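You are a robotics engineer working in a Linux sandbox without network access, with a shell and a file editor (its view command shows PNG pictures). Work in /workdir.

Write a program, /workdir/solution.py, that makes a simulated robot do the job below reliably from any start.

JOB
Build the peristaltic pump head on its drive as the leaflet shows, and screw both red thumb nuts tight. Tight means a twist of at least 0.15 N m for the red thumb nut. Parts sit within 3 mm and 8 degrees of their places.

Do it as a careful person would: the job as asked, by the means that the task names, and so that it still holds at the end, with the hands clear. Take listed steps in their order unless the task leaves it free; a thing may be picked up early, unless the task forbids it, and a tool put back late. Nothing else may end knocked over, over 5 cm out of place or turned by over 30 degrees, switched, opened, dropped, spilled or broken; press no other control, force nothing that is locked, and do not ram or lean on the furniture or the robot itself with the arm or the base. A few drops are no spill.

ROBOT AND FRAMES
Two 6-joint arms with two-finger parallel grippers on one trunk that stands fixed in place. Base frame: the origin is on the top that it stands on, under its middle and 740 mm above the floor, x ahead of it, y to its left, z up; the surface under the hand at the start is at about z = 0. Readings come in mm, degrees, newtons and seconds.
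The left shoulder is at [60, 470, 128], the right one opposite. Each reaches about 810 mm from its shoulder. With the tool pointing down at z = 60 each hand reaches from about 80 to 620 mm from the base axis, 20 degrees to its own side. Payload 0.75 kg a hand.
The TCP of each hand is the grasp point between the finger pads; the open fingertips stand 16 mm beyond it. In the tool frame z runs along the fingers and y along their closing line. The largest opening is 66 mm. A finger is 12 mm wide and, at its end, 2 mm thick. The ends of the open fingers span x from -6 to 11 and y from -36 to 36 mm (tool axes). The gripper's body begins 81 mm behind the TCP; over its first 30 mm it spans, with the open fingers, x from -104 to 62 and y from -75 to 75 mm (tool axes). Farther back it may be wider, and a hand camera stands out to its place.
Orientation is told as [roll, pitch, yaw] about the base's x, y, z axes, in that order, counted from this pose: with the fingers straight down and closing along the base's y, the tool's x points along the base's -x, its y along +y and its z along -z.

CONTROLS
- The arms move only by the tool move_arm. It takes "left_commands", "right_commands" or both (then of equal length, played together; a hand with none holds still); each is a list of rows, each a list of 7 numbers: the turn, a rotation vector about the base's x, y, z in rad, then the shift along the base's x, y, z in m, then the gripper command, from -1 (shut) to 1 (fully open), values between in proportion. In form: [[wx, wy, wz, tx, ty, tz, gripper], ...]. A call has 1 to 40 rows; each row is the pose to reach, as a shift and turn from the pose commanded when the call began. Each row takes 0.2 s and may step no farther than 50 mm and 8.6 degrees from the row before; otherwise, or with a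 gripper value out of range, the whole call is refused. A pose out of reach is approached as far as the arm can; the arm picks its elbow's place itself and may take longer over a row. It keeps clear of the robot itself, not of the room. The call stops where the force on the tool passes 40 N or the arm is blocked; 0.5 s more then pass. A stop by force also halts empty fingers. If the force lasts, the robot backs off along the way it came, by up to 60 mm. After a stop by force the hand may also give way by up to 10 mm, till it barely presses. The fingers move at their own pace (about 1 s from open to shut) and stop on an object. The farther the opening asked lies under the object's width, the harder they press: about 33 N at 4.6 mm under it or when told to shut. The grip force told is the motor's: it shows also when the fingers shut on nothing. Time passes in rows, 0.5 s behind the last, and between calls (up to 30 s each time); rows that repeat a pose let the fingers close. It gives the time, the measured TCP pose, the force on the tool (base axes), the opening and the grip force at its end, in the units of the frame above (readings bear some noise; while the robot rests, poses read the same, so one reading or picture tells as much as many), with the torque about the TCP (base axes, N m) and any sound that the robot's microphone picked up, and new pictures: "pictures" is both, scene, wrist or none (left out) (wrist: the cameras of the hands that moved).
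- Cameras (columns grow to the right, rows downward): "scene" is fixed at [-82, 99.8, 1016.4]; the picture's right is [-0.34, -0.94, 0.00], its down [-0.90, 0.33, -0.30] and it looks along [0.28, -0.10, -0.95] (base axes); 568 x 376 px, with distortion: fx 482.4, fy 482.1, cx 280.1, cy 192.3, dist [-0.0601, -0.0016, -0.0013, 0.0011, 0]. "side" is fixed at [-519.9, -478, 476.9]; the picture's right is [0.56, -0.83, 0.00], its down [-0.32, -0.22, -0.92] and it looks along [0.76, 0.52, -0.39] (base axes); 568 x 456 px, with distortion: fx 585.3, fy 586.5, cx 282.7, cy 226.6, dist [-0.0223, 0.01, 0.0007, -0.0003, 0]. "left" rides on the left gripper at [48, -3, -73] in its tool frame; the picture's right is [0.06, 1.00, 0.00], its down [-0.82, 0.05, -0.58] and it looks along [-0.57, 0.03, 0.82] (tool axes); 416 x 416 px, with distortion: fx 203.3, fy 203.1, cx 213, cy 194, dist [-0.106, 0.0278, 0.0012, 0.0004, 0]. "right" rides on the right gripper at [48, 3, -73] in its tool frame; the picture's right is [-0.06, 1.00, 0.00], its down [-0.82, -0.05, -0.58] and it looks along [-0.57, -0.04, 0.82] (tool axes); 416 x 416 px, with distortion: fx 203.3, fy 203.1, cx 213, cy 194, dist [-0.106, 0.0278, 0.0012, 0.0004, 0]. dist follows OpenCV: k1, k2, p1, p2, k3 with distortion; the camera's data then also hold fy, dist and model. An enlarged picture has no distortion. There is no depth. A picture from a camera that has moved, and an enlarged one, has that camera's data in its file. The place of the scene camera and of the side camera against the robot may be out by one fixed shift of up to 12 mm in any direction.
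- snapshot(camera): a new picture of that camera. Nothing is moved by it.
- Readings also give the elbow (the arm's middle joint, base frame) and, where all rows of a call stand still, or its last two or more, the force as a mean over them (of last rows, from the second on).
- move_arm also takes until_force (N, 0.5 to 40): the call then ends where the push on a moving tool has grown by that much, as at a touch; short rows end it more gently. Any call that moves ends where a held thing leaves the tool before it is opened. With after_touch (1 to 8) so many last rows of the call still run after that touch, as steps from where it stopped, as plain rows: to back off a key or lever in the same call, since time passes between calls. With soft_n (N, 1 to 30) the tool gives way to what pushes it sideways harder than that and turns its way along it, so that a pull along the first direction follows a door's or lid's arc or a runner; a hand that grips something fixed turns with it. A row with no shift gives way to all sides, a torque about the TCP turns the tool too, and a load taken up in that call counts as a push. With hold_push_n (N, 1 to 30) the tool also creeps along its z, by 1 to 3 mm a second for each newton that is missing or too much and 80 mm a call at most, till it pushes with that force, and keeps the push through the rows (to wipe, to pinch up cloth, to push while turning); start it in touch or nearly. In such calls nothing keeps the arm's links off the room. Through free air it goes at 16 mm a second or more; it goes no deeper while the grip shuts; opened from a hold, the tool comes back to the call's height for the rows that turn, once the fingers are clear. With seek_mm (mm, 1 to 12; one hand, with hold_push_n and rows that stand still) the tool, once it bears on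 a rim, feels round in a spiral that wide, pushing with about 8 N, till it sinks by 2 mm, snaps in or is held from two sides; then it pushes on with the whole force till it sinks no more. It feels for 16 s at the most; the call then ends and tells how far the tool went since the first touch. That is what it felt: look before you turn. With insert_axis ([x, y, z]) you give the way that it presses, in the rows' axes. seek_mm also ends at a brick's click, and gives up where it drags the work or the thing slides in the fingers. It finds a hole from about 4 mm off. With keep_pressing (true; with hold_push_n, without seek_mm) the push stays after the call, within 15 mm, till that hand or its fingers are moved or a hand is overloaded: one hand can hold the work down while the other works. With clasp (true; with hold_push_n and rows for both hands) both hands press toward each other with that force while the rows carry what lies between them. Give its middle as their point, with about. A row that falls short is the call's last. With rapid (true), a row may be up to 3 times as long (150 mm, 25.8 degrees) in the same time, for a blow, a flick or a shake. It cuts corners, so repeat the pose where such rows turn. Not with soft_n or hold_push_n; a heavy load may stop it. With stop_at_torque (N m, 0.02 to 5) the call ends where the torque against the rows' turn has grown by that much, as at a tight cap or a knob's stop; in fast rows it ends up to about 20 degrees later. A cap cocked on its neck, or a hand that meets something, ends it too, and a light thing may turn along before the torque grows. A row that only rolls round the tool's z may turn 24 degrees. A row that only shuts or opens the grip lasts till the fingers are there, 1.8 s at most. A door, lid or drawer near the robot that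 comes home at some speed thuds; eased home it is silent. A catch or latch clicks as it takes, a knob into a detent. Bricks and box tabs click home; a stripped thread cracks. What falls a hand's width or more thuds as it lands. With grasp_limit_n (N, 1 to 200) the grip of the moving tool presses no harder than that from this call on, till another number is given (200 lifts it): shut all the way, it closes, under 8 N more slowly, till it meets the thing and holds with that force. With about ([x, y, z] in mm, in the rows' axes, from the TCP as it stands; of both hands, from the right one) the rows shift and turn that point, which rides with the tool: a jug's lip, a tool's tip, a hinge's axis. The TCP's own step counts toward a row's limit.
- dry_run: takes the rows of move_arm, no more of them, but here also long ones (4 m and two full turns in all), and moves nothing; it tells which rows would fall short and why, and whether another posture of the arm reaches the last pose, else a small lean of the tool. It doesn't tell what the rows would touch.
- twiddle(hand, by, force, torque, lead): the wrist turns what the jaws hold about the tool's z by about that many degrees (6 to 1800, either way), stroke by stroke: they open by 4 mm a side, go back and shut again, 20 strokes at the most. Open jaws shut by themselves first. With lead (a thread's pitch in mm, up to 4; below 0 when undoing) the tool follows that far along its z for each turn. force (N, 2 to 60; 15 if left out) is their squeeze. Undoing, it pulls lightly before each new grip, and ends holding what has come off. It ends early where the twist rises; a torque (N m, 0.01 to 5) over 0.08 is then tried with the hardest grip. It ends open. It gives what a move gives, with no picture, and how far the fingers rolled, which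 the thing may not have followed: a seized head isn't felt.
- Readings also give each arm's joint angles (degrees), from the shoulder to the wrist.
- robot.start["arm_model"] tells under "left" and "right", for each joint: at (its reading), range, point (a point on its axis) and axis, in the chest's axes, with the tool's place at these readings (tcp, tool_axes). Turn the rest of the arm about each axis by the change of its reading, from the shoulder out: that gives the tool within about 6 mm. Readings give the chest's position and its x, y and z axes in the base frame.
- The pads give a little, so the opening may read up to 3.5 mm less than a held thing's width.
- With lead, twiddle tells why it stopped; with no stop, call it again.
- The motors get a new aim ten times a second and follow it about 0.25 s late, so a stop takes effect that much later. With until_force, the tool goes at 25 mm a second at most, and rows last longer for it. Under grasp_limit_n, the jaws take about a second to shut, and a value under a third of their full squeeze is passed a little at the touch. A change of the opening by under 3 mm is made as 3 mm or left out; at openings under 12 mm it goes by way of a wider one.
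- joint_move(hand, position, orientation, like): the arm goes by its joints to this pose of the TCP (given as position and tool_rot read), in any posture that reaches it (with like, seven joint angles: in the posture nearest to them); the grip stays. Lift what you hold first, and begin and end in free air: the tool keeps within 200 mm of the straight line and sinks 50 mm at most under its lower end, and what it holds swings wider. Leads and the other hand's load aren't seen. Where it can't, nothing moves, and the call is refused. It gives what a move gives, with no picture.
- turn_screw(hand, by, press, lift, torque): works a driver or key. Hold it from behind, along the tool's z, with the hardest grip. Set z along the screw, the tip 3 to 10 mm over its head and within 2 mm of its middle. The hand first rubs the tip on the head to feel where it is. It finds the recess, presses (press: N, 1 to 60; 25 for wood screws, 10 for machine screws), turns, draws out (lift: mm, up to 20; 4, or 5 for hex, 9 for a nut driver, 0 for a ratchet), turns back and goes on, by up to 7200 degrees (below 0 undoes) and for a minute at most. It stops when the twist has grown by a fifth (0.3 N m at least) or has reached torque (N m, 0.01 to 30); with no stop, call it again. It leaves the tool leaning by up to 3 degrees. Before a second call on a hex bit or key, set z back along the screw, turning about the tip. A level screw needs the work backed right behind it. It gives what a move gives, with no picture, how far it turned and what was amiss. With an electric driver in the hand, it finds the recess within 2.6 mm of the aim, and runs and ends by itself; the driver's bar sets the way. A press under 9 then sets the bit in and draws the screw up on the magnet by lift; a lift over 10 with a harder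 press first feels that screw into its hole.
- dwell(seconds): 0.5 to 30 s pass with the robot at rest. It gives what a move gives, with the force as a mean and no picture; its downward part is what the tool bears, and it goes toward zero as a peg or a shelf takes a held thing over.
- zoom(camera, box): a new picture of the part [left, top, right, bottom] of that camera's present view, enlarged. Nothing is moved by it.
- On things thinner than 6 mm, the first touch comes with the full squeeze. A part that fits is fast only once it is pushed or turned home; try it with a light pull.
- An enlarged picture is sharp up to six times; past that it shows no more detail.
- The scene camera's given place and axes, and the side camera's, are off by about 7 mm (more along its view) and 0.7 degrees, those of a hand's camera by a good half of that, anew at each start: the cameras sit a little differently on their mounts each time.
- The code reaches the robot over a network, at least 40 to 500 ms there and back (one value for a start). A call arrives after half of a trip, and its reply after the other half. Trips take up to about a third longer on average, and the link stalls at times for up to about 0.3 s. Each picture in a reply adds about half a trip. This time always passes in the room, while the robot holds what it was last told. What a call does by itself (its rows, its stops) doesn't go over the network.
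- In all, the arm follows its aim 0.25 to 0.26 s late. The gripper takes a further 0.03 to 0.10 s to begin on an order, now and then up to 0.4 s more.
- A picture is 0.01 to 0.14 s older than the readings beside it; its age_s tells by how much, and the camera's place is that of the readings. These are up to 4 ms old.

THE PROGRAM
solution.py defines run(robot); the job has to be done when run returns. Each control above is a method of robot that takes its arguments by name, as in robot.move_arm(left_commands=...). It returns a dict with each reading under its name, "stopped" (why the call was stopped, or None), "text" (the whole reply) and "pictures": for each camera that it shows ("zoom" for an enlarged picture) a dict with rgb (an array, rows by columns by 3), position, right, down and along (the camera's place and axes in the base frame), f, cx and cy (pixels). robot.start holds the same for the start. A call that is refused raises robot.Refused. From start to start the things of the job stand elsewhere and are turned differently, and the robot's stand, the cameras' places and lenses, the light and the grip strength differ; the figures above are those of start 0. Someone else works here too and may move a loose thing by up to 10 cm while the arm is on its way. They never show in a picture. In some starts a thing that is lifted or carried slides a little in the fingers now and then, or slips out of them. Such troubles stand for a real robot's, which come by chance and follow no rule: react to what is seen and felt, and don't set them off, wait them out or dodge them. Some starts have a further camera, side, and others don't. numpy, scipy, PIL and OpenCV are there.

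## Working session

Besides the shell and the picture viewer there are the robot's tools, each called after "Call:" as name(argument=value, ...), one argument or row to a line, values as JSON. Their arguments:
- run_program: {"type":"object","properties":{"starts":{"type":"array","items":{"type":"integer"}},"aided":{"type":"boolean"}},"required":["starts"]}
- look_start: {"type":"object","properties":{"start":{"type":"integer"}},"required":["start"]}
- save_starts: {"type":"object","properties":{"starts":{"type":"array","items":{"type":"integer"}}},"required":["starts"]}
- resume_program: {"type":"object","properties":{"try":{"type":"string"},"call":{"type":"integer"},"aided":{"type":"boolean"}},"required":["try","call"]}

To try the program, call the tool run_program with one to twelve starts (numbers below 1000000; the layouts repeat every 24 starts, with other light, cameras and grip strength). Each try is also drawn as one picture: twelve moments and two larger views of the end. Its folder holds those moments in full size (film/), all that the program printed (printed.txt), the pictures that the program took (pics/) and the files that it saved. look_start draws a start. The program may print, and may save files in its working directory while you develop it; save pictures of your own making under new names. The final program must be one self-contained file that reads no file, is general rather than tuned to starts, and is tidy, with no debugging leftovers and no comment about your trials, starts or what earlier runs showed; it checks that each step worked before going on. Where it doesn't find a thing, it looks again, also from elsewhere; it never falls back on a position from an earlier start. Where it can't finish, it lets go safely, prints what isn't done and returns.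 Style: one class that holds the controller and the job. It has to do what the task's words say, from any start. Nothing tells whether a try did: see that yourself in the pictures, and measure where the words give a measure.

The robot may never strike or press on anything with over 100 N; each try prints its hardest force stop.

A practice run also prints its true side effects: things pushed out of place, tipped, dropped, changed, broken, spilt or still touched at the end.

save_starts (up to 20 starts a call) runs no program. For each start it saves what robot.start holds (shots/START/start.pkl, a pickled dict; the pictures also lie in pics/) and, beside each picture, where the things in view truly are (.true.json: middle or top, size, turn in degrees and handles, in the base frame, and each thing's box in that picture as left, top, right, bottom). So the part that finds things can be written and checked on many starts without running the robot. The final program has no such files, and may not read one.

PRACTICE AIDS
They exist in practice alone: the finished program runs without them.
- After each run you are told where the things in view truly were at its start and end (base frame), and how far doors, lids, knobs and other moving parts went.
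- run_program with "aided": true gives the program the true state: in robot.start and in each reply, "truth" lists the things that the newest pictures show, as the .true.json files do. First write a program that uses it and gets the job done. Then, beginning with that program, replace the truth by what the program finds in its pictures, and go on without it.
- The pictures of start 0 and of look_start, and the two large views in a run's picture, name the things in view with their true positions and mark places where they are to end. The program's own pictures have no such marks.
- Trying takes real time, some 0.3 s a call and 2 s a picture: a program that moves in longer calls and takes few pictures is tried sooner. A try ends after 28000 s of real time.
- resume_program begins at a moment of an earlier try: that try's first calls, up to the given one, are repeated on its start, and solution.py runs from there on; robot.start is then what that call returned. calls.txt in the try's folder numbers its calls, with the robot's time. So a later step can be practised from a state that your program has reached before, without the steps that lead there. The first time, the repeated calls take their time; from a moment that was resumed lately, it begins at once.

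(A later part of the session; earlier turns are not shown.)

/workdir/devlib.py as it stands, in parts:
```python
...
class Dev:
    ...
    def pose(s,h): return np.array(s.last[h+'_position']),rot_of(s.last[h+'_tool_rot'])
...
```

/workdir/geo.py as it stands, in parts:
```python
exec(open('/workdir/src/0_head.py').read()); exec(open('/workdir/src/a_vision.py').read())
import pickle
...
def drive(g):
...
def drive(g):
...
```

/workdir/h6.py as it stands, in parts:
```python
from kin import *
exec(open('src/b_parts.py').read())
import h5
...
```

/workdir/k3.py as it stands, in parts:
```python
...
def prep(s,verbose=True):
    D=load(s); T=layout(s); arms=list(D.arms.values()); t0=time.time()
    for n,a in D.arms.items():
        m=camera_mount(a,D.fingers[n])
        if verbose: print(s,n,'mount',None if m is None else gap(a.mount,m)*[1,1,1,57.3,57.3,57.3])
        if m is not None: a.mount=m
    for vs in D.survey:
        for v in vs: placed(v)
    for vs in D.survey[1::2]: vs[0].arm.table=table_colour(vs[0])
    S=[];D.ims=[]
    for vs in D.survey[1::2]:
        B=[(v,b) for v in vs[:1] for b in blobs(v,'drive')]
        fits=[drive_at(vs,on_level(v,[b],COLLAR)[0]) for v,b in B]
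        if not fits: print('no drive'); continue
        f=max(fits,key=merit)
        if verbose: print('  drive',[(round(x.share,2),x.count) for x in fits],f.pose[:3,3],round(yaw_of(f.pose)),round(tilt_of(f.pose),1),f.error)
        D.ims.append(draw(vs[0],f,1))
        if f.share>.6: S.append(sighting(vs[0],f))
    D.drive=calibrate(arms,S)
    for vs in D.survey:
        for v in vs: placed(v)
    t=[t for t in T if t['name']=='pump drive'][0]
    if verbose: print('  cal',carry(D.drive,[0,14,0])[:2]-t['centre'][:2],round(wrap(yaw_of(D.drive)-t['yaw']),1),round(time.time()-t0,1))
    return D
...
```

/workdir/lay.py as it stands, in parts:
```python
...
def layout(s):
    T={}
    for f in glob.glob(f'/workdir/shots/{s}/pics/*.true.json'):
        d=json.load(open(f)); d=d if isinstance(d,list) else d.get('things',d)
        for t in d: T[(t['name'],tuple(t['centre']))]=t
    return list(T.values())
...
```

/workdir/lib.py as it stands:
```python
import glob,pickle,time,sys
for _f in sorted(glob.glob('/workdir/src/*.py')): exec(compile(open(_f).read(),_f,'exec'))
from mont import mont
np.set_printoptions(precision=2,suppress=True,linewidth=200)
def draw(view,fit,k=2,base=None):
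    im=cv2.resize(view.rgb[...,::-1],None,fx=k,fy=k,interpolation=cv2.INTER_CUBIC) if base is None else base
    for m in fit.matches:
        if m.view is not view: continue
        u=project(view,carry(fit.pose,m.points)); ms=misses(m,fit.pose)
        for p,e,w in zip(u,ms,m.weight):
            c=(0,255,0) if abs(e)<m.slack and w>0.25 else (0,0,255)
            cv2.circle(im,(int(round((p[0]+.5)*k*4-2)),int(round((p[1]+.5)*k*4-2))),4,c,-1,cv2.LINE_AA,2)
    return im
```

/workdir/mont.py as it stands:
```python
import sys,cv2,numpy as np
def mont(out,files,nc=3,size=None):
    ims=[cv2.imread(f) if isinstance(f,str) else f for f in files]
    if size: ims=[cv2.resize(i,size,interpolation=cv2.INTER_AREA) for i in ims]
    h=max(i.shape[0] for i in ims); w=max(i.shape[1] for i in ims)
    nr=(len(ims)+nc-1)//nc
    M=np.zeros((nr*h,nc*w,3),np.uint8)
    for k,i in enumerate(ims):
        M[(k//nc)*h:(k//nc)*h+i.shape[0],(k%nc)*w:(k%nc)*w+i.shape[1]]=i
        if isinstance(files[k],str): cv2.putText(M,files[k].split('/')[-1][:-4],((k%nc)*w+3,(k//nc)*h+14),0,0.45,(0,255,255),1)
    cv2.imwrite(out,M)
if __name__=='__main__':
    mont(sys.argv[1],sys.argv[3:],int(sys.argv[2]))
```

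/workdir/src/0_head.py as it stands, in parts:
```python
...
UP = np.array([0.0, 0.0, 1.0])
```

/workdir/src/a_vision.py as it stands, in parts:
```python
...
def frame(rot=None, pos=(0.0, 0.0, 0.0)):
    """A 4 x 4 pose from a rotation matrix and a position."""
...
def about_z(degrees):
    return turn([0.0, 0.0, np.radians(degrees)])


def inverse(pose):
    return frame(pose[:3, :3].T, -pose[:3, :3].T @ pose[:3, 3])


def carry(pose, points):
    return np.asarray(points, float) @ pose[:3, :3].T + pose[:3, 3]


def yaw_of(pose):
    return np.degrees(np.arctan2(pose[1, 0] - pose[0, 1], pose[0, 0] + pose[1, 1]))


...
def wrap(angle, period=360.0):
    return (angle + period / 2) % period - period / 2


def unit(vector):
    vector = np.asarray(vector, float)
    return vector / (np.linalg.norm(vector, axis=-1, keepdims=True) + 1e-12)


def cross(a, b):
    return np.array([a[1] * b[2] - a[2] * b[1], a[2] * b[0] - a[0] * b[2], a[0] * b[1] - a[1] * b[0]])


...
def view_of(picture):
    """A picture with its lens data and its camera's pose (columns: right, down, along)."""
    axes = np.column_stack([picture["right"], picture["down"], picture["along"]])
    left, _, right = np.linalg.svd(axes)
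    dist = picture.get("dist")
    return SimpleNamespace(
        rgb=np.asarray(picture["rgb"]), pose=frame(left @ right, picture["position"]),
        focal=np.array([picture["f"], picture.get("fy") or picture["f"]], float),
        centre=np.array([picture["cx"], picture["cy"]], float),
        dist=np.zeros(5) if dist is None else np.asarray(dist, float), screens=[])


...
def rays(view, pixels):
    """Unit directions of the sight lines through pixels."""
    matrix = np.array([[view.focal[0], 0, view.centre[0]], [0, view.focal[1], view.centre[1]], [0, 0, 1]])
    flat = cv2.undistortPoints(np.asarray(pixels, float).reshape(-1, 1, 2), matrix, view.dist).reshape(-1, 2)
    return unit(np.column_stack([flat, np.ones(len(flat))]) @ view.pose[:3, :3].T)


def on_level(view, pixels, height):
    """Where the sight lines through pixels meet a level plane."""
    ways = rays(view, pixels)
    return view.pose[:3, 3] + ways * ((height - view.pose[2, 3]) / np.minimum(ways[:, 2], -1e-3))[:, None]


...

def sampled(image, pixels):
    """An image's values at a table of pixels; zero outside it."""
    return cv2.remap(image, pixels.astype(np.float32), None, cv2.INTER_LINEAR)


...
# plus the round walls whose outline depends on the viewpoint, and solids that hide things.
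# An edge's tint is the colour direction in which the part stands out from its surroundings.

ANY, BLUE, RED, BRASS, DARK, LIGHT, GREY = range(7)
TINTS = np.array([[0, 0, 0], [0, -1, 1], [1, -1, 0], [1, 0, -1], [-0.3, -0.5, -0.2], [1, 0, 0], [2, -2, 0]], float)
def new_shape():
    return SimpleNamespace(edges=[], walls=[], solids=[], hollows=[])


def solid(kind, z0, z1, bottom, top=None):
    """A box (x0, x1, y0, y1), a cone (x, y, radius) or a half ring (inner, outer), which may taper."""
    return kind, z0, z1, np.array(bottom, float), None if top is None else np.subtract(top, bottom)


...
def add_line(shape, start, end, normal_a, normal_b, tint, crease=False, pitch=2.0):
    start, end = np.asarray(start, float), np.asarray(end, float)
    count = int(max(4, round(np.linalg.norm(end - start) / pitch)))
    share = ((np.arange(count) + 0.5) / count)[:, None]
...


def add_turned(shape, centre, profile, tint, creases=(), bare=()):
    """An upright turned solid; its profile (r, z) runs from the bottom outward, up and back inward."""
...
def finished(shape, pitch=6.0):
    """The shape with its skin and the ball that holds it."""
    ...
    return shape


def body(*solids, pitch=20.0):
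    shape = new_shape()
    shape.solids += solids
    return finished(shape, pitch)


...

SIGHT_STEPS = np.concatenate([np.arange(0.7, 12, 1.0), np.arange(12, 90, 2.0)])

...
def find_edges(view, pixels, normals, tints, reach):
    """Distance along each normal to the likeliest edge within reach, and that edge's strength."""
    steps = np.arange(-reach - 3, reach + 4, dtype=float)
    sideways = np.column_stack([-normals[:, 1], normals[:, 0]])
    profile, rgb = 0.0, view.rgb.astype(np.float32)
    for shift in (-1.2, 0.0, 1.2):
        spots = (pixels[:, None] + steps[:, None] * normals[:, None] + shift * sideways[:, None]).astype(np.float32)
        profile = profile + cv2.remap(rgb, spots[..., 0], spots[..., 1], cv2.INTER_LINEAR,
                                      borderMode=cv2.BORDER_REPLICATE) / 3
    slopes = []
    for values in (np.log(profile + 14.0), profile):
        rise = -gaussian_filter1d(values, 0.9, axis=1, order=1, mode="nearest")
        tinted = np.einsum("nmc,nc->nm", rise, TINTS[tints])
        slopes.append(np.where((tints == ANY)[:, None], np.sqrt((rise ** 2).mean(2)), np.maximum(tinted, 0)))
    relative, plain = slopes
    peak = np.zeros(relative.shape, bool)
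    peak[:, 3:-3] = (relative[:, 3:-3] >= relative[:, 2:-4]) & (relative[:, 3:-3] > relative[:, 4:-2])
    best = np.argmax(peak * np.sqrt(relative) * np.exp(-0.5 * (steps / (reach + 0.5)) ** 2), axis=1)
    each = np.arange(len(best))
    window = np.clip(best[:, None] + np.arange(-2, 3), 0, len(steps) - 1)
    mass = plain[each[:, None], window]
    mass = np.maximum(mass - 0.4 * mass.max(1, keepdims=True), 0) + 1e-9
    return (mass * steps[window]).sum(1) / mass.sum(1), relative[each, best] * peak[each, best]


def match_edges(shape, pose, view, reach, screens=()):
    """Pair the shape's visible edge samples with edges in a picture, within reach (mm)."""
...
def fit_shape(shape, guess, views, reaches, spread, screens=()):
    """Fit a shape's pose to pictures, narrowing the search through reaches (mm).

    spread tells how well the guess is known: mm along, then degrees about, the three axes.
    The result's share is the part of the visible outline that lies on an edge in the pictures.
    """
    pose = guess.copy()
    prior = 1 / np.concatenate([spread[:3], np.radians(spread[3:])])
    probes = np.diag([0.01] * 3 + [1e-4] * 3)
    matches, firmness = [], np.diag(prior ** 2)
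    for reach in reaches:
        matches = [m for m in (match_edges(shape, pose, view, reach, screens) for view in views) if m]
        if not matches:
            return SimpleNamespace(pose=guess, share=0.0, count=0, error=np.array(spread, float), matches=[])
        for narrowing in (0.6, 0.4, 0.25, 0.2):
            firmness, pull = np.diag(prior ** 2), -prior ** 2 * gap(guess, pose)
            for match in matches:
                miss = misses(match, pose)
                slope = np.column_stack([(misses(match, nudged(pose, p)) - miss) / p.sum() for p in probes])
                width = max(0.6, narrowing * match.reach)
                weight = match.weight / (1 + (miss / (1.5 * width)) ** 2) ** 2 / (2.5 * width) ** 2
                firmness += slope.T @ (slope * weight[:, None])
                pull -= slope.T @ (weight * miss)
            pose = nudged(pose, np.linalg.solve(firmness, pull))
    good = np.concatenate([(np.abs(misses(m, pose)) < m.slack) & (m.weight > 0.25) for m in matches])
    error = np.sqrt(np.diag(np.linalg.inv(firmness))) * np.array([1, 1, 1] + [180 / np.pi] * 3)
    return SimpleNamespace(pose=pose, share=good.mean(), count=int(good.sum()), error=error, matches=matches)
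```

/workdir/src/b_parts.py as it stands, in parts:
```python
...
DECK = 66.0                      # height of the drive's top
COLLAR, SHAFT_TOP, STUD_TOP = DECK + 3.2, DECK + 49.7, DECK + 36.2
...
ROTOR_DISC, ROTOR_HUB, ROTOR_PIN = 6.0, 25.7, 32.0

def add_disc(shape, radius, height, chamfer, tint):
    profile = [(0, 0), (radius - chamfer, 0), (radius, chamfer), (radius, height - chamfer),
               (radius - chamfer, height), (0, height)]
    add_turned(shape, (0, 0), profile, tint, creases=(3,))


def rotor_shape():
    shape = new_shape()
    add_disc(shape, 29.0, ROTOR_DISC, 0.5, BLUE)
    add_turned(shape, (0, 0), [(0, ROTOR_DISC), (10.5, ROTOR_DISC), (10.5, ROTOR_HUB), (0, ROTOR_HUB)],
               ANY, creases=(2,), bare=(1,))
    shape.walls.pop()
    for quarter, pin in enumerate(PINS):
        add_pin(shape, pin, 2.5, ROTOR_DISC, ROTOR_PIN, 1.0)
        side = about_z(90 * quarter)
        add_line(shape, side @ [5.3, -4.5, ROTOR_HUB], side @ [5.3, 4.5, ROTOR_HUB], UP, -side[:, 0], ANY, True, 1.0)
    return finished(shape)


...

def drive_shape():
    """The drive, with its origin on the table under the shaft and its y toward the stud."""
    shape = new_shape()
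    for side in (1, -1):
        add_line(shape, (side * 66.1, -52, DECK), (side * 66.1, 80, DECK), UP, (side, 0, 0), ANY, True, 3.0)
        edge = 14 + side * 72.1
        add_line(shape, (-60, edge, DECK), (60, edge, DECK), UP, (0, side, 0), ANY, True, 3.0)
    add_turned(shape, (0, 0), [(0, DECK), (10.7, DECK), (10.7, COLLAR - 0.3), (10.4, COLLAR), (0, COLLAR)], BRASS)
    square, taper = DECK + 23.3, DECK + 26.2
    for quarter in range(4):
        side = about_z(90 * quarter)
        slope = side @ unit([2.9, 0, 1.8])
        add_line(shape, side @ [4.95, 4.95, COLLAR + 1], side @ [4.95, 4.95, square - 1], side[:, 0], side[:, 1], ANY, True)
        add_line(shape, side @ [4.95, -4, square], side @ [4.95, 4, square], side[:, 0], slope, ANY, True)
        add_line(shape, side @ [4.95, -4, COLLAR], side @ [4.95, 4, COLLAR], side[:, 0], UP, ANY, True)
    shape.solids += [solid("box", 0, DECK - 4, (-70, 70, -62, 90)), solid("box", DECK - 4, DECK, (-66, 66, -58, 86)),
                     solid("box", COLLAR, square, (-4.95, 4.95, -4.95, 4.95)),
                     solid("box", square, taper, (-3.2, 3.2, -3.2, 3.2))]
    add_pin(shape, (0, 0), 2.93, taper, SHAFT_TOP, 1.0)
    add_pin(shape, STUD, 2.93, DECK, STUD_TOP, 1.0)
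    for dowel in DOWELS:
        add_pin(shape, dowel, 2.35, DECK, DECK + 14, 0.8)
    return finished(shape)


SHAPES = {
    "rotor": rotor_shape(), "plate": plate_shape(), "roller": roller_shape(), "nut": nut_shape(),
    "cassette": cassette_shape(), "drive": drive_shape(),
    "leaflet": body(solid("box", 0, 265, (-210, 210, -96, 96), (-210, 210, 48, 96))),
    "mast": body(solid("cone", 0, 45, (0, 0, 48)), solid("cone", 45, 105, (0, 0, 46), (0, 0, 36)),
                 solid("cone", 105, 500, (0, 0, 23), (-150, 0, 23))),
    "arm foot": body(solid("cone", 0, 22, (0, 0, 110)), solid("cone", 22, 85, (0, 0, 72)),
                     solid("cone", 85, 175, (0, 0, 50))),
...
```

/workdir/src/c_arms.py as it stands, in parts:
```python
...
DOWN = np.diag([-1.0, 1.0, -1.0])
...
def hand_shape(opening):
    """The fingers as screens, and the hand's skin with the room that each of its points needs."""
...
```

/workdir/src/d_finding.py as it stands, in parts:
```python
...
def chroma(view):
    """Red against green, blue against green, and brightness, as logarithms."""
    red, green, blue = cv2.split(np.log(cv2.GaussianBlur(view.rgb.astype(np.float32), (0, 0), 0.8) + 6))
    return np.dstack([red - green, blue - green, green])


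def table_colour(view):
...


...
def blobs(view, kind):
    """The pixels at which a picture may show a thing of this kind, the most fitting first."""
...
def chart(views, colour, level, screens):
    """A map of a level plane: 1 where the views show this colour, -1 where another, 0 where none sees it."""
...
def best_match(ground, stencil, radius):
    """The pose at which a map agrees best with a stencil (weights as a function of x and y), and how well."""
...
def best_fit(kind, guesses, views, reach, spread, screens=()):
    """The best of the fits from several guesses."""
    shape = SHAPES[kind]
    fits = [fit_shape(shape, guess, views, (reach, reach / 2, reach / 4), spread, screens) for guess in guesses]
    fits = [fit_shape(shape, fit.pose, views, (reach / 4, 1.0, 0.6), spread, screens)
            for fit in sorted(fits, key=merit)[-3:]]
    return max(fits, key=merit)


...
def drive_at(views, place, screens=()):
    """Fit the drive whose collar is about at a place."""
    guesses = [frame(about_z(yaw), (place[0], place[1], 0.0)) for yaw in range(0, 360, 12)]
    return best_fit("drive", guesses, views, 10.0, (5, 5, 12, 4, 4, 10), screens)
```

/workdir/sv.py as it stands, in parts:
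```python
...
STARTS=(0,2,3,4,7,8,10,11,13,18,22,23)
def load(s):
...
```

View /tmp/m.png

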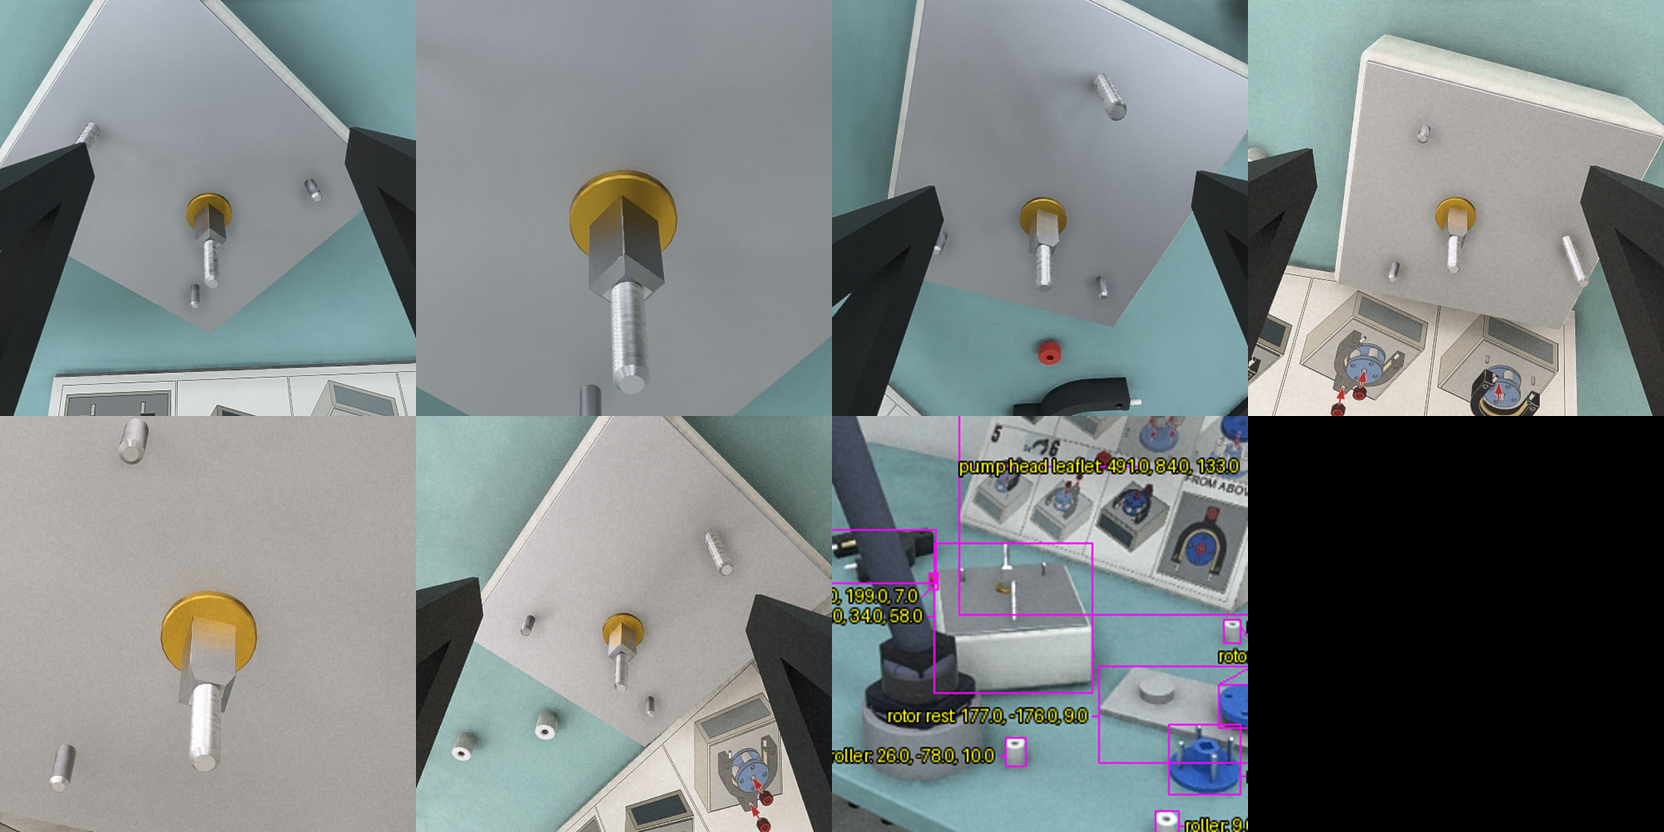

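```bash
cd /workdir && export OMP_NUM_THREADS=1 && python3 - <<'EOF'
p='src/a_vision.py'; s=open(p).read()
s=s.replace("return SimpleNamespace(edges=[], walls=[], solids=[], hollows=[])","return SimpleNamespace(edges=[], walls=[], solids=[], hollows=[], rough=None)")
s=s.replace("""        matches = [m for m in (match_edges(shape, pose, view, reach, screens) for view in views) if m]
""","""        sought = shape.rough if shape.rough and reach > 2.5 else shape
        matches = [m for m in (match_edges(sought, pose, view, reach, screens) for view in views) if m]
""")
s=s.replace("""    profile, rgb = 0.0, view.rgb.astype(np.float32)
    for shift in (-1.2, 0.0, 1.2):
        spots = (pixels[:, None] + steps[:, None] * normals[:, None] + shift * sideways[:, None]).astype(np.float32)
        profile = profile + cv2.remap(rgb, spots[..., 0], spots[..., 1], cv2.INTER_LINEAR,
                                      borderMode=cv2.BORDER_REPLICATE) / 3
""","""    lines = pixels[:, None] + steps[:, None] * normals[:, None]
    profile = sum(sampled(view.rgb, lines + shift * sideways[:, None], cv2.BORDER_REPLICATE)
                  for shift in (-1.2, 0.0, 1.2)) / 3
""")
s=s.replace('''def sampled(image, pixels):
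    """An image's values at a table of pixels; zero outside it."""
    return cv2.remap(image, pixels.astype(np.float32), None, cv2.INTER_LINEAR)''','''def sampled(image, pixels, border=cv2.BORDER_CONSTANT):
    """An image's values at a table of pixels."""
    return cv2.remap(image, pixels.astype(np.float32), None, cv2.INTER_LINEAR, borderMode=border)''')
s=s.replace('rgb=np.asarray(picture["rgb"]),','rgb=np.asarray(picture["rgb"], np.float32),')
s=s.replace("""# An edge's tint is the colour direction in which the part stands out from its surroundings.
""","""# An edge's tint is the colour direction in which the part stands out from its surroundings.
# Wide searches use a rough shape without the fine detail, where there is one.
""")
s=s.replace("SIGHT_STEPS = np.concatenate([np.arange(0.7, 12, 1.0), np.arange(12, 90, 2.0)])","SIGHT_STEPS = np.concatenate([np.arange(0.7, 8, 1.2), np.arange(9, 30, 2.0), np.arange(30, 90, 4.0)])")
open(p,'w').write(s)
for p in ('src/c_arms.py','src/d_finding.py'):
    s=open(p).read().replace("view.rgb.astype(np.float32)","view.rgb"); open(p,'w').write(s)
p='lib.py'; s=open(p).read().replace("cv2.resize(view.rgb[...,::-1],","cv2.resize(view.rgb[...,::-1].astype(np.uint8),"); open(p,'w').write(s)
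p='src/b_parts.py'; s=open(p).read()
s=s.replace('''def rotor_shape():
    shape = new_shape()
    add_disc(shape, 29.0, ROTOR_DISC, 0.5, BLUE)
''','''def disc_shape(radius, height, chamfer, tint):
    shape = new_shape()
    profile = [(0, 0), (radius - chamfer, 0), (radius, chamfer), (radius, height - chamfer),
               (radius - chamfer, height), (0, height)]
    add_turned(shape, (0, 0), profile, tint, creases=(3,))
    return finished(shape)


def rotor_shape():
    shape = disc_shape(29.0, ROTOR_DISC, 0.5, BLUE)
    shape.rough = disc_shape(29.0, ROTOR_DISC, 0.5, BLUE)
''')
s=s[:s.index('def add_disc')]+s[s.index('def disc_shape'):]
s=s.replace('''    shape = new_shape()
    add_disc(shape, 29.0, 8.0, 0.47, BLUE)
''','''    shape = disc_shape(29.0, 8.0, 0.47, BLUE)
    shape.rough = disc_shape(29.0, 8.0, 0.47, BLUE)
''').replace('''    shape = new_shape()
    add_disc(shape, 8.0, 19.0, 0.6, LIGHT)
''','''    shape = disc_shape(8.0, 19.0, 0.6, LIGHT)
''')
s=s.replace('''def drive_shape():
    """The drive, with its origin on the table under the shaft and its y toward the stud."""
    shape = new_shape()
''','''def add_collar(shape):
    add_turned(shape, (0, 0), [(0, DECK), (10.7, DECK), (10.7, COLLAR - 0.3), (10.4, COLLAR), (0, COLLAR)], BRASS)


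def housing_shape():
    shape = new_shape()
    corners = np.array([(69, -61, 0), (69, 89, 0), (-69, 89, 0), (-69, -61, 0)], float)
    for start, end in zip(corners, np.roll(corners, -1, axis=0)):
        along = unit(end - start)
        for level, face in ((1.5, -UP), (63.0, UP)):
            add_line(shape, start + 5 * along + level * UP, end - 5 * along + level * UP, face, cross(along, UP),
                     GREY, pitch=4.0)
    add_collar(shape)
    return finished(shape)


def drive_shape():
    """The drive, with its origin on the table under the shaft and its y toward the stud."""
    shape = new_shape()
    shape.rough = housing_shape()
''').replace('''    add_turned(shape, (0, 0), [(0, DECK), (10.7, DECK), (10.7, COLLAR - 0.3), (10.4, COLLAR), (0, COLLAR)], BRASS)
    square,''','''    add_collar(shape)
    square,''')
open(p,'w').write(s)
p='src/d_finding.py'; s=open(p).read()
s=s.replace('''    fits = [fit_shape(shape, guess, views, (reach, reach / 2, reach / 4), spread, screens) for guess in guesses]
    fits = [fit_shape(shape, fit.pose, views, (reach / 4, 1.0, 0.6), spread, screens)
''','''    fits = [fit_shape(shape, guess, views, (reach, reach / 2, 2.6), spread, screens) for guess in guesses]
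    fits = [fit_shape(shape, fit.pose, views, (2.0, 1.0, 0.6), spread, screens)
''').replace("range(0, 360, 12)]","range(0, 360, 15)]").replace("guesses, views, 10.0, (5, 5","guesses, views, 12.0, (5, 5")
open(p,'w').write(s)
EOF
sed -i 's/(round(x.share,2),x.count)/(float(round(x.share,2)),x.count)/; s/if f.share>.6/if f.share>.5/' k3.py; python3 k3.py | grep -v mount
```

```text
  drive [(0.72, 939)] [195.22  19.69  -7.42] 134 4.4 [0.29 0.4  0.46 0.22 0.2  0.13]
  drive [(0.66, 867)] [170.08  43.84   2.96] 127 1.3 [0.26 0.33 0.46 0.2  0.18 0.11]
  cal [7.81 5.91] -2.2 5.9
  drive [(0.74, 906)] [152.85 -88.24   3.12] 99 3.9 [0.32 0.26 0.37 0.19 0.23 0.09]
  drive [(0.64, 803)] [163.5  -62.57   3.88] 94 0.8 [0.33 0.53 0.55 0.25 0.25 0.17]
  cal [17.09 -4.25] 2.6 5.6
  drive [(0.69, 843)] [180.92  -8.21   3.43] -90 1.7 [0.3  0.32 0.42 0.2  0.21 0.13]
  drive [(0.7, 817)] [197.68  -3.21  -2.36] -89 4.5 [0.41 0.46 0.58 0.25 0.28 0.14]
  cal [-4.8  -3.12] 1.4 4.5
  drive [(0.72, 386)] [289.84  67.     1.72] -4 0.5 [0.85 0.95 1.02 0.39 0.55 0.23]
  drive [(0.62, 661)] [254.3   68.78  -4.48] 1 3.7 [0.3  0.27 0.41 0.21 0.2  0.12]
  cal [-5.57  1.77] -1.7 3.4
  drive [(0.66, 808)] [188.81  57.59   3.9 ] -93 1.8 [0.35 0.56 0.55 0.27 0.26 0.18]
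  drive [(0.69, 855)] [178.21  73.7    0.89] -89 0.8 [0.28 0.26 0.36 0.2  0.21 0.09]
  cal [-5.19  4.93] -1.3 4.6
  drive [(0.63, 722)] [215.61  37.74   7.27] -10 0.2 [0.39 0.51 0.58 0.23 0.27 0.16]
  drive [(0.66, 785)] [215.7   31.16   3.81] -8 1.9 [0.29 0.3  0.36 0.22 0.21 0.11]
  cal [-5.09  5.32] -0.7 4.4
  drive [(0.65, 803)] [208.6    6.63   1.04] -100 1.8 [0.37 0.39 0.47 0.23 0.27 0.14]
  drive [(0.66, 775)] [215.28  12.35   2.55] -103 1.0 [0.31 0.38 0.46 0.23 0.22 0.13]
  cal [2.25 6.  ] 1.2 5.9
  drive [(0.65, 847)] [188.11  58.49   6.37] 1 0.4 [0.34 0.55 0.59 0.22 0.25 0.15]
  drive [(0.65, 771)] [172.14  50.02   4.53] -1 3.0 [0.31 0.27 0.39 0.2  0.22 0.12]
  cal [-4.03  6.47] 0.8 5.9
  drive [(0.74, 558)] [273.68  87.01  -3.22] 19 2.5 [0.65 1.14 1.11 0.42 0.4  0.24]
  drive [(0.63, 644)] [272.92  92.82   1.6 ] 15 1.4 [0.29 0.28 0.38 0.21 0.18 0.12]
  cal [-6.42  7.24] 1.3 5.4
  drive [(0.72, 501)] [278.04 115.82   5.44] -4 3.1 [0.69 1.09 0.95 0.42 0.47 0.28]
  drive [(0.69, 576)] [258.28 118.65  -1.47] -4 1.7 [0.38 0.34 0.5  0.23 0.23 0.13]
  cal [-3.44 -3.12] -0.4 5.2
  drive [(0.61, 715)] [147.47  93.68   1.37] -169 2.5 [0.34 0.74 0.69 0.26 0.25 0.16]
  drive [(0.76, 913)] [152.98 103.06   2.53] -167 2.0 [0.28 0.25 0.35 0.18 0.2  0.09]
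  cal [-3.43  5.9 ] 1.7 5.0
  drive [(0.73, 820)] [213.64 -70.65   5.52] -121 3.3 [0.29 0.24 0.35 0.18 0.2  0.1 ]
  drive [(0.71, 790)] [207.4  -44.12   0.98] -121 0.3 [0.34 0.61 0.63 0.28 0.24 0.16]
  cal [8.   3.21] 1.7 5.1
```

```bash
cd /workdir && export OMP_NUM_THREADS=1 && python3 - <<'EOF'
p='src/b_parts.py'; s=open(p).read()
s=s.replace('''SHAPES = {''','''def mast_shape():
    """The robot's own trunk."""
    shape = new_shape()
    add_turned(shape, (0, 0), [(0, 0), (48, 0), (48, 45), (0, 45)], GREY)
    shape.solids += [solid("cone", 45, 105, (0, 0, 46), (0, 0, 36)), solid("cone", 105, 500, (0, 0, 23), (-150, 0, 23))]
    return finished(shape, 20.0)


SHAPES = {''').replace('''    "mast": body(solid("cone", 0, 45, (0, 0, 48)), solid("cone", 45, 105, (0, 0, 46), (0, 0, 36)),
                 solid("cone", 105, 500, (0, 0, 23), (-150, 0, 23))),
''','').replace('"drive": drive_shape(),','"drive": drive_shape(), "mast": mast_shape(),')
open(p,'w').write(s)
EOF
cat > k7.py <<'EOF'
from sv import *
ims=[];ims2=[]
for s in STARTS:
    D=pickle.load(open(f'/tmp/D{s}.pkl','rb')); T=layout(s); t0=time.time()
    V=[v for vs in D.survey for v in vs]; W=[vs[0] for vs in D.survey]
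    t=[t for t in T if t['name']=='pump drive'][0]
    G=D.drive@inverse(frame(about_z(t['yaw']),np.r_[t['centre'][:2],0]-about_z(t['yaw'])@[0,14,0]))
    m=fit_shape(SHAPES['mast'],np.eye(4),W,(25,12,6,3),(12,12,.5,.1,.1,.1),[(SHAPES['drive'],D.drive,3)])
    scr=[(SHAPES['drive'],D.drive,0),(SHAPES['mast'],m.pose,0)]
    g=chart(W,'table',0,scr); sc,L=best_match(g,leaflet_stencil,290)
    t=[t for t in T if 'leaflet' in t['name']][0]; Lg=inverse(G)@L
    d=chart(W,'dark',24,scr+[(SHAPES['leaflet'],L,0)]); s2,C=best_match(d,cassette_stencil,100); Cg=inverse(G)@C
    c=[t for t in T if 'cassette' in t['name']][0]
    print(s,'mast',round(m.share,2),m.pose[:2,3],G[:2,3],'| leaf',round(sc,2),Lg[:2,3]-t['centre'][:2],round(wrap(yaw_of(Lg)-t['yaw'])),'| cas',round(s2,2),carry(Cg,[0,13,0])[:2]-c['centre'][:2],round(wrap(yaw_of(Cg)-c['yaw'])),round(time.time()-t0,1))
    im=np.dstack([g,g,np.maximum(d,-abs(g))]); im=(127+127*im).astype(np.uint8)
    P=(carry(L,[(-210,-96,0),(210,-96,0),(210,96,0),(-210,96,0)])[:,:2]-GROUND[0,0])/CELL
    cv2.polylines(im,[P[:,::-1].astype(np.int32)],True,(0,255,255)); ims.append(im[::-1,::-1])
mont('/tmp/m.png',ims,4)
EOF
python3 k7.py
```

```text
0 mast 0.48 [ 9.6  14.06] [ 6.63 12.44] | leaf 0.84 [-4.57  2.24] 2 | cas 0.87 [-15.06   0.36] 3 2.4Traceback (most recent call last):
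  File "/workdir/k7.py", line 11, in <module>
    t=[t for t in T if 'leaflet' in t['name']][0]; Lg=inverse(G)@L
      ~~~~~~~~~~~~~~~~~~~~~~~~~~~~~~~~~~~~~~~~^^^
IndexError: list index out of range
```

View /tmp/m.png

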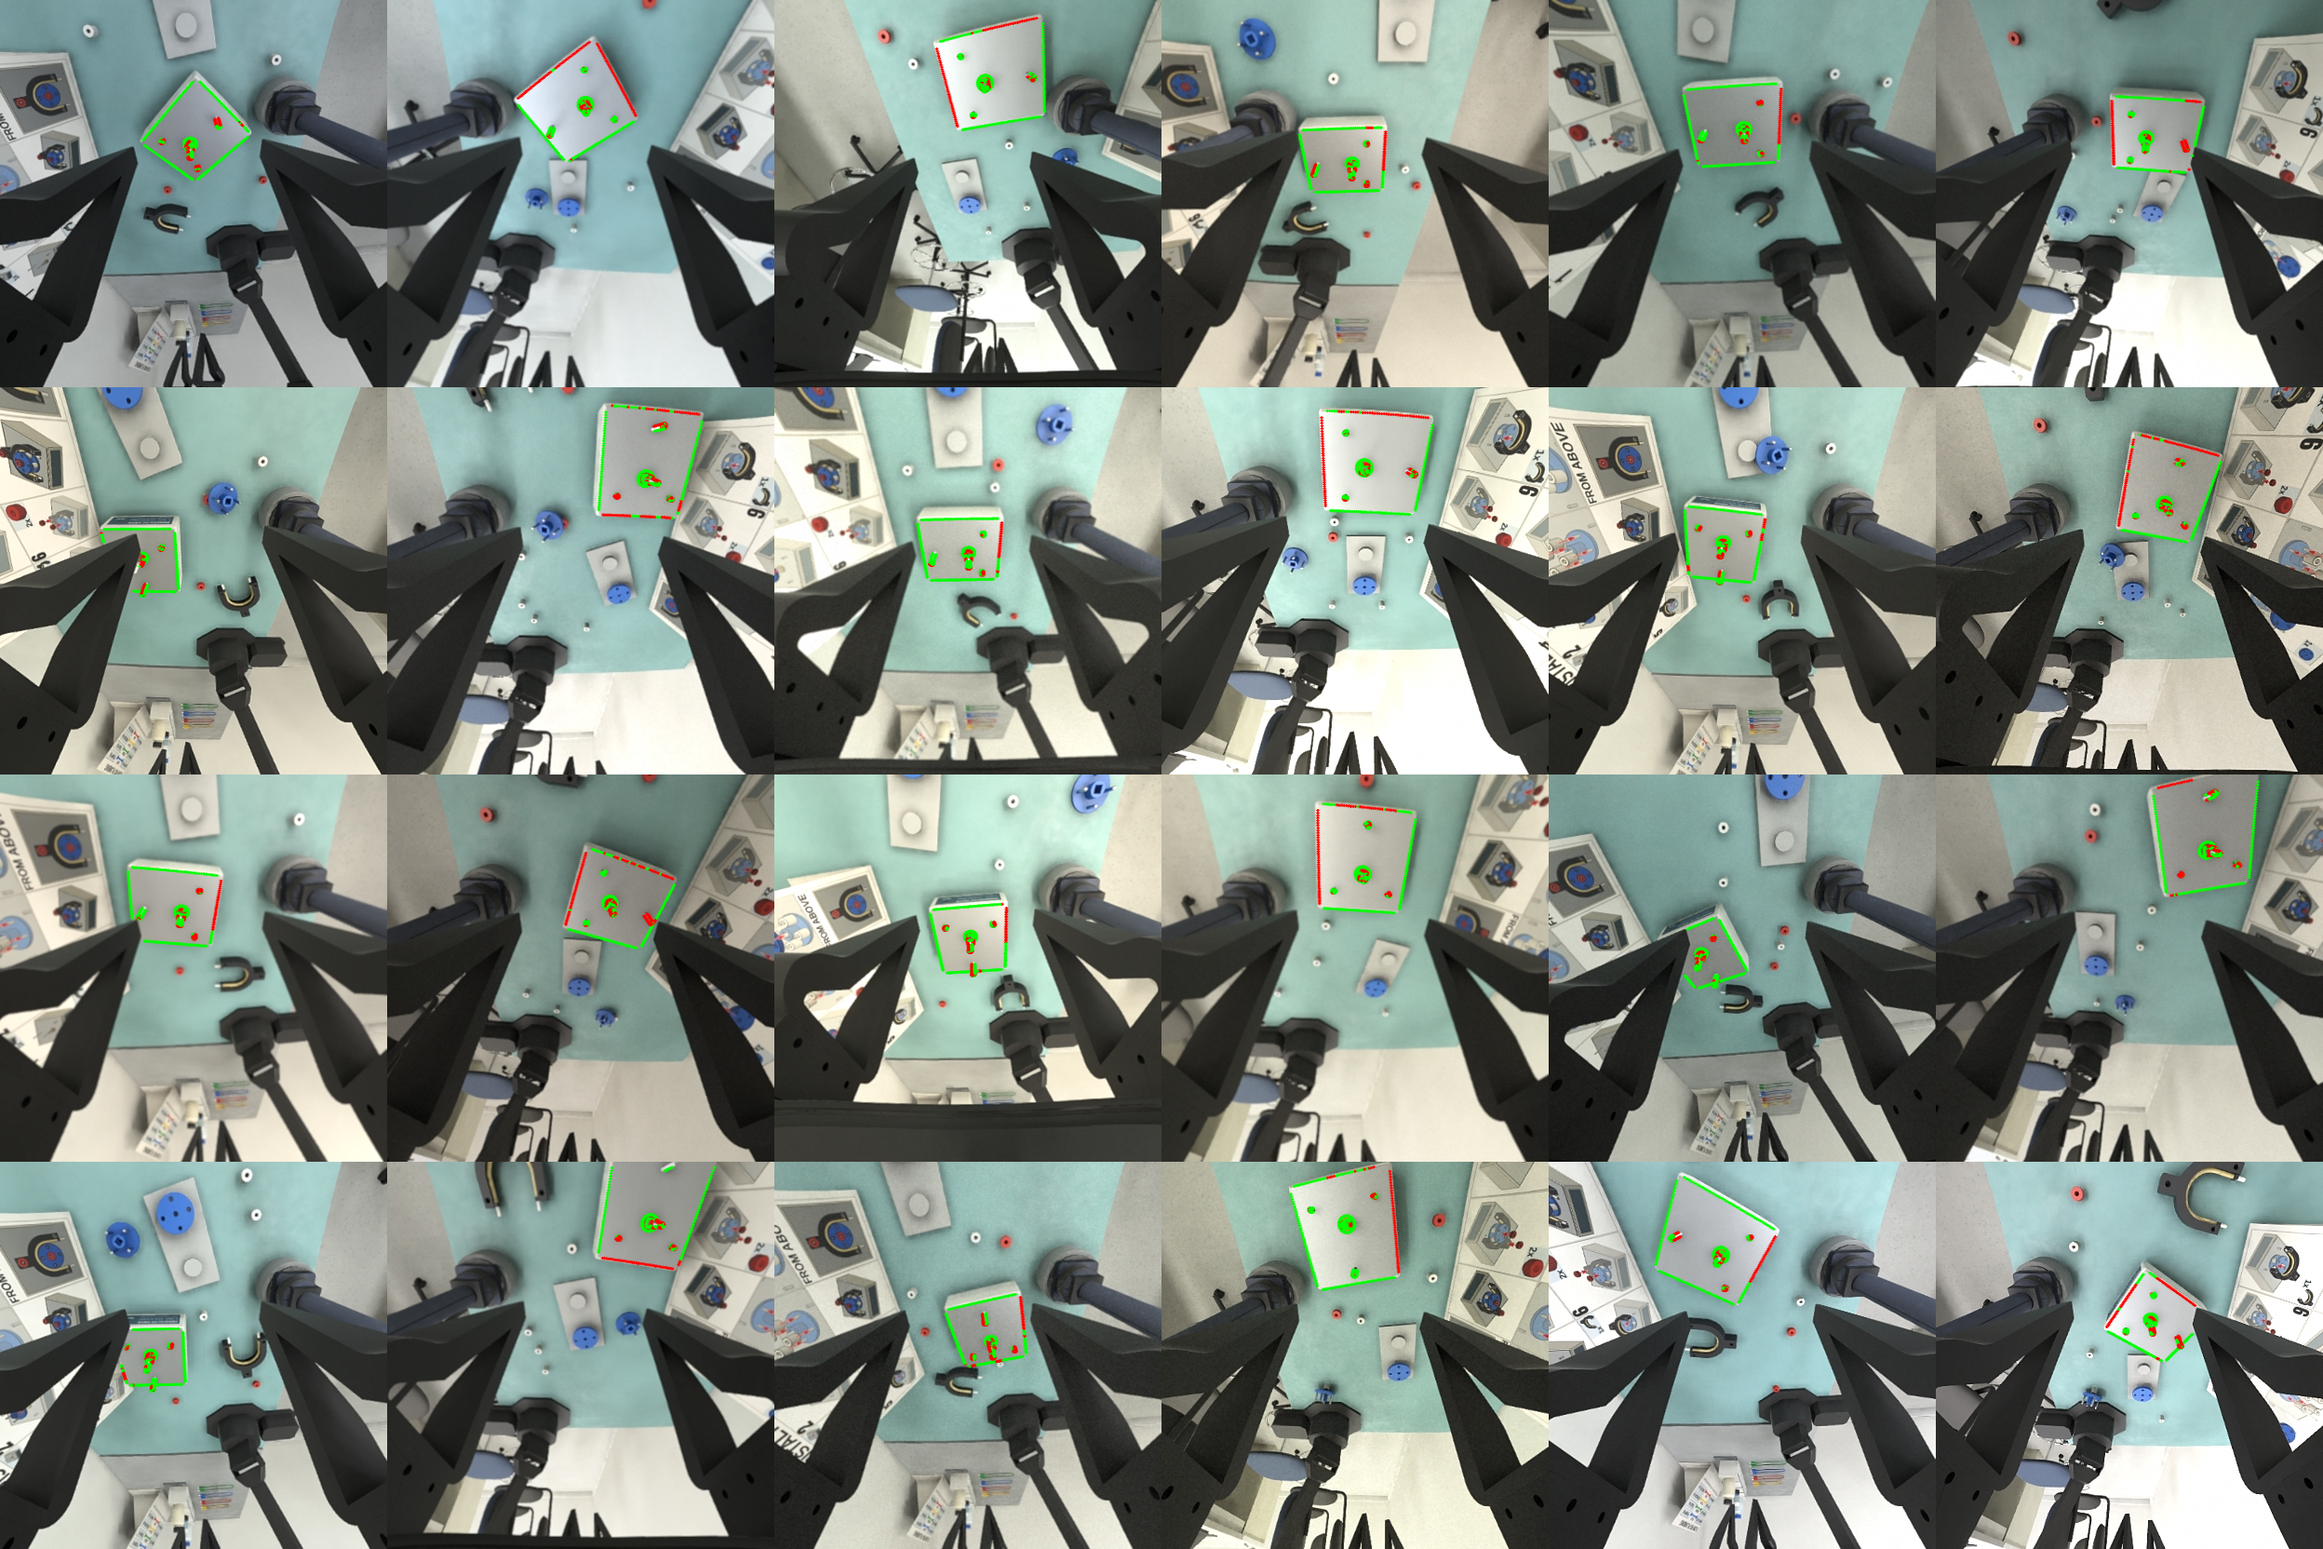

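```bash
cd /workdir && export OMP_NUM_THREADS=1 && cat > k8.py <<'EOF'
from lib import *
from lay import layout
R=[]
for run,s in (('005_start0',0),('005_start24',0),('006_start6',6),('006_start1',1),('006_start12',12),('006_start45',21)):
    L=pickle.load(open(f'runs/{run}/log.pkl','rb')); t=[t for t in layout(s) if t['name']=='pump drive'][0]
    E=[e for e in L if e['tag']=='zoom_drive']
    for e in E:
        v=view_of(e['r']['pictures']['zoom'])
        if v.focal[0]>700: continue
        v.arm=SimpleNamespace(table=table_colour(v)); b=blobs(v,'drive')
        if not b: continue
        rot=Rotation.from_euler("xyz", e['at'][e['hand']+"_tool_rot"], degrees=True).as_matrix() @ DOWN
        v.screens=[(f,frame(rot,e['at'][e['hand']+'_position']),4) for f in hand_shape(66).fingers]
        p=on_level(v,b[:1],COLLAR)[0]
        f=best_fit('drive',[frame(about_z(t['yaw']+d),(p[0],p[1],0)) for d in (-5,0,5)],[v],12,(5,5,12,4,4,10))
        if f.share<.7: continue
        m=match_edges(SHAPES['drive'].rough,f.pose,v,3); eye=carry(inverse(f.pose),v.pose[:3,3])
        ways=rays(v,m.spots)@f.pose[:3,:3]
        for ax,sg,c in ((0,1,0),(0,-1,0),(1,1,14),(1,-1,14)):
            half=69 if ax==0 else 75
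            k=(abs(sg*(m.points[:,ax]-c)-half)<.1)&(m.weight>.9)
            if k.sum()<6: continue
            d=np.c_[sg*ways[k,ax],ways[k,2]]; n=unit(np.c_[-d[:,1],d[:,0]]); h=n@[sg*(eye[ax]-c)-(half+1),eye[2]]
            R.append((np.degrees(np.arctan2(n[:,1],n[:,0])).mean(),np.median(h),h.std(),f.share))
R=np.array(sorted(R)); R=R[R[:,2]<.3]
a=np.radians(R[:,0]); 
for rho,top in ((5,62),(4,62),(6,62),(5,63),(4,63),(3,62),(3,60),(4,60)):
    pred=np.maximum.reduce([-rho*np.cos(a)+(top-rho)*np.sin(a)+rho,-rho*np.cos(a)+rho*np.sin(a)+rho,-3.9*np.cos(a)+66*np.sin(a)])
    print(rho,top,np.std(R[:,1]-pred).round(2),np.mean(R[:,1]-pred).round(2))
    if (rho,top)==(5,62): P=pred
print(np.c_[R[:,0],R[:,1]-P][::2].T)
EOF
python3 k8.py
```

```text
5 62 0.5 0.06
4 62 0.5 -0.02
6 62 0.52 0.13
5 63 0.47 -0.02
4 63 0.49 -0.13
3 62 0.51 -0.12
3 60 0.56 0.05
4 60 0.58 0.12
[[-10.87  -9.07  -6.1   -5.63  -2.63  -0.99  -0.05   0.5    1.31   5.32   7.13   7.92  10.9   12.32  12.64  14.92  19.44  20.32  22.74  27.02  28.46  30.28  33.61  36.03  37.27  38.79  39.17  39.3
   40.11  40.72  41.75  43.12  43.72  44.68  45.33  45.66]
 [ -1.27  -1.53  -0.77   0.51  -0.81  -0.8    0.33   0.28   0.24   0.94   0.02   0.53   0.38   0.32   0.35   0.97   0.33   0.52  -0.16  -0.03  -0.15   0.2    0.11   0.18   0.12   0.16   0.01   0.11
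   -0.06  -0.07   0.11   0.29  -0.     0.     0.17  -0.19]]
```

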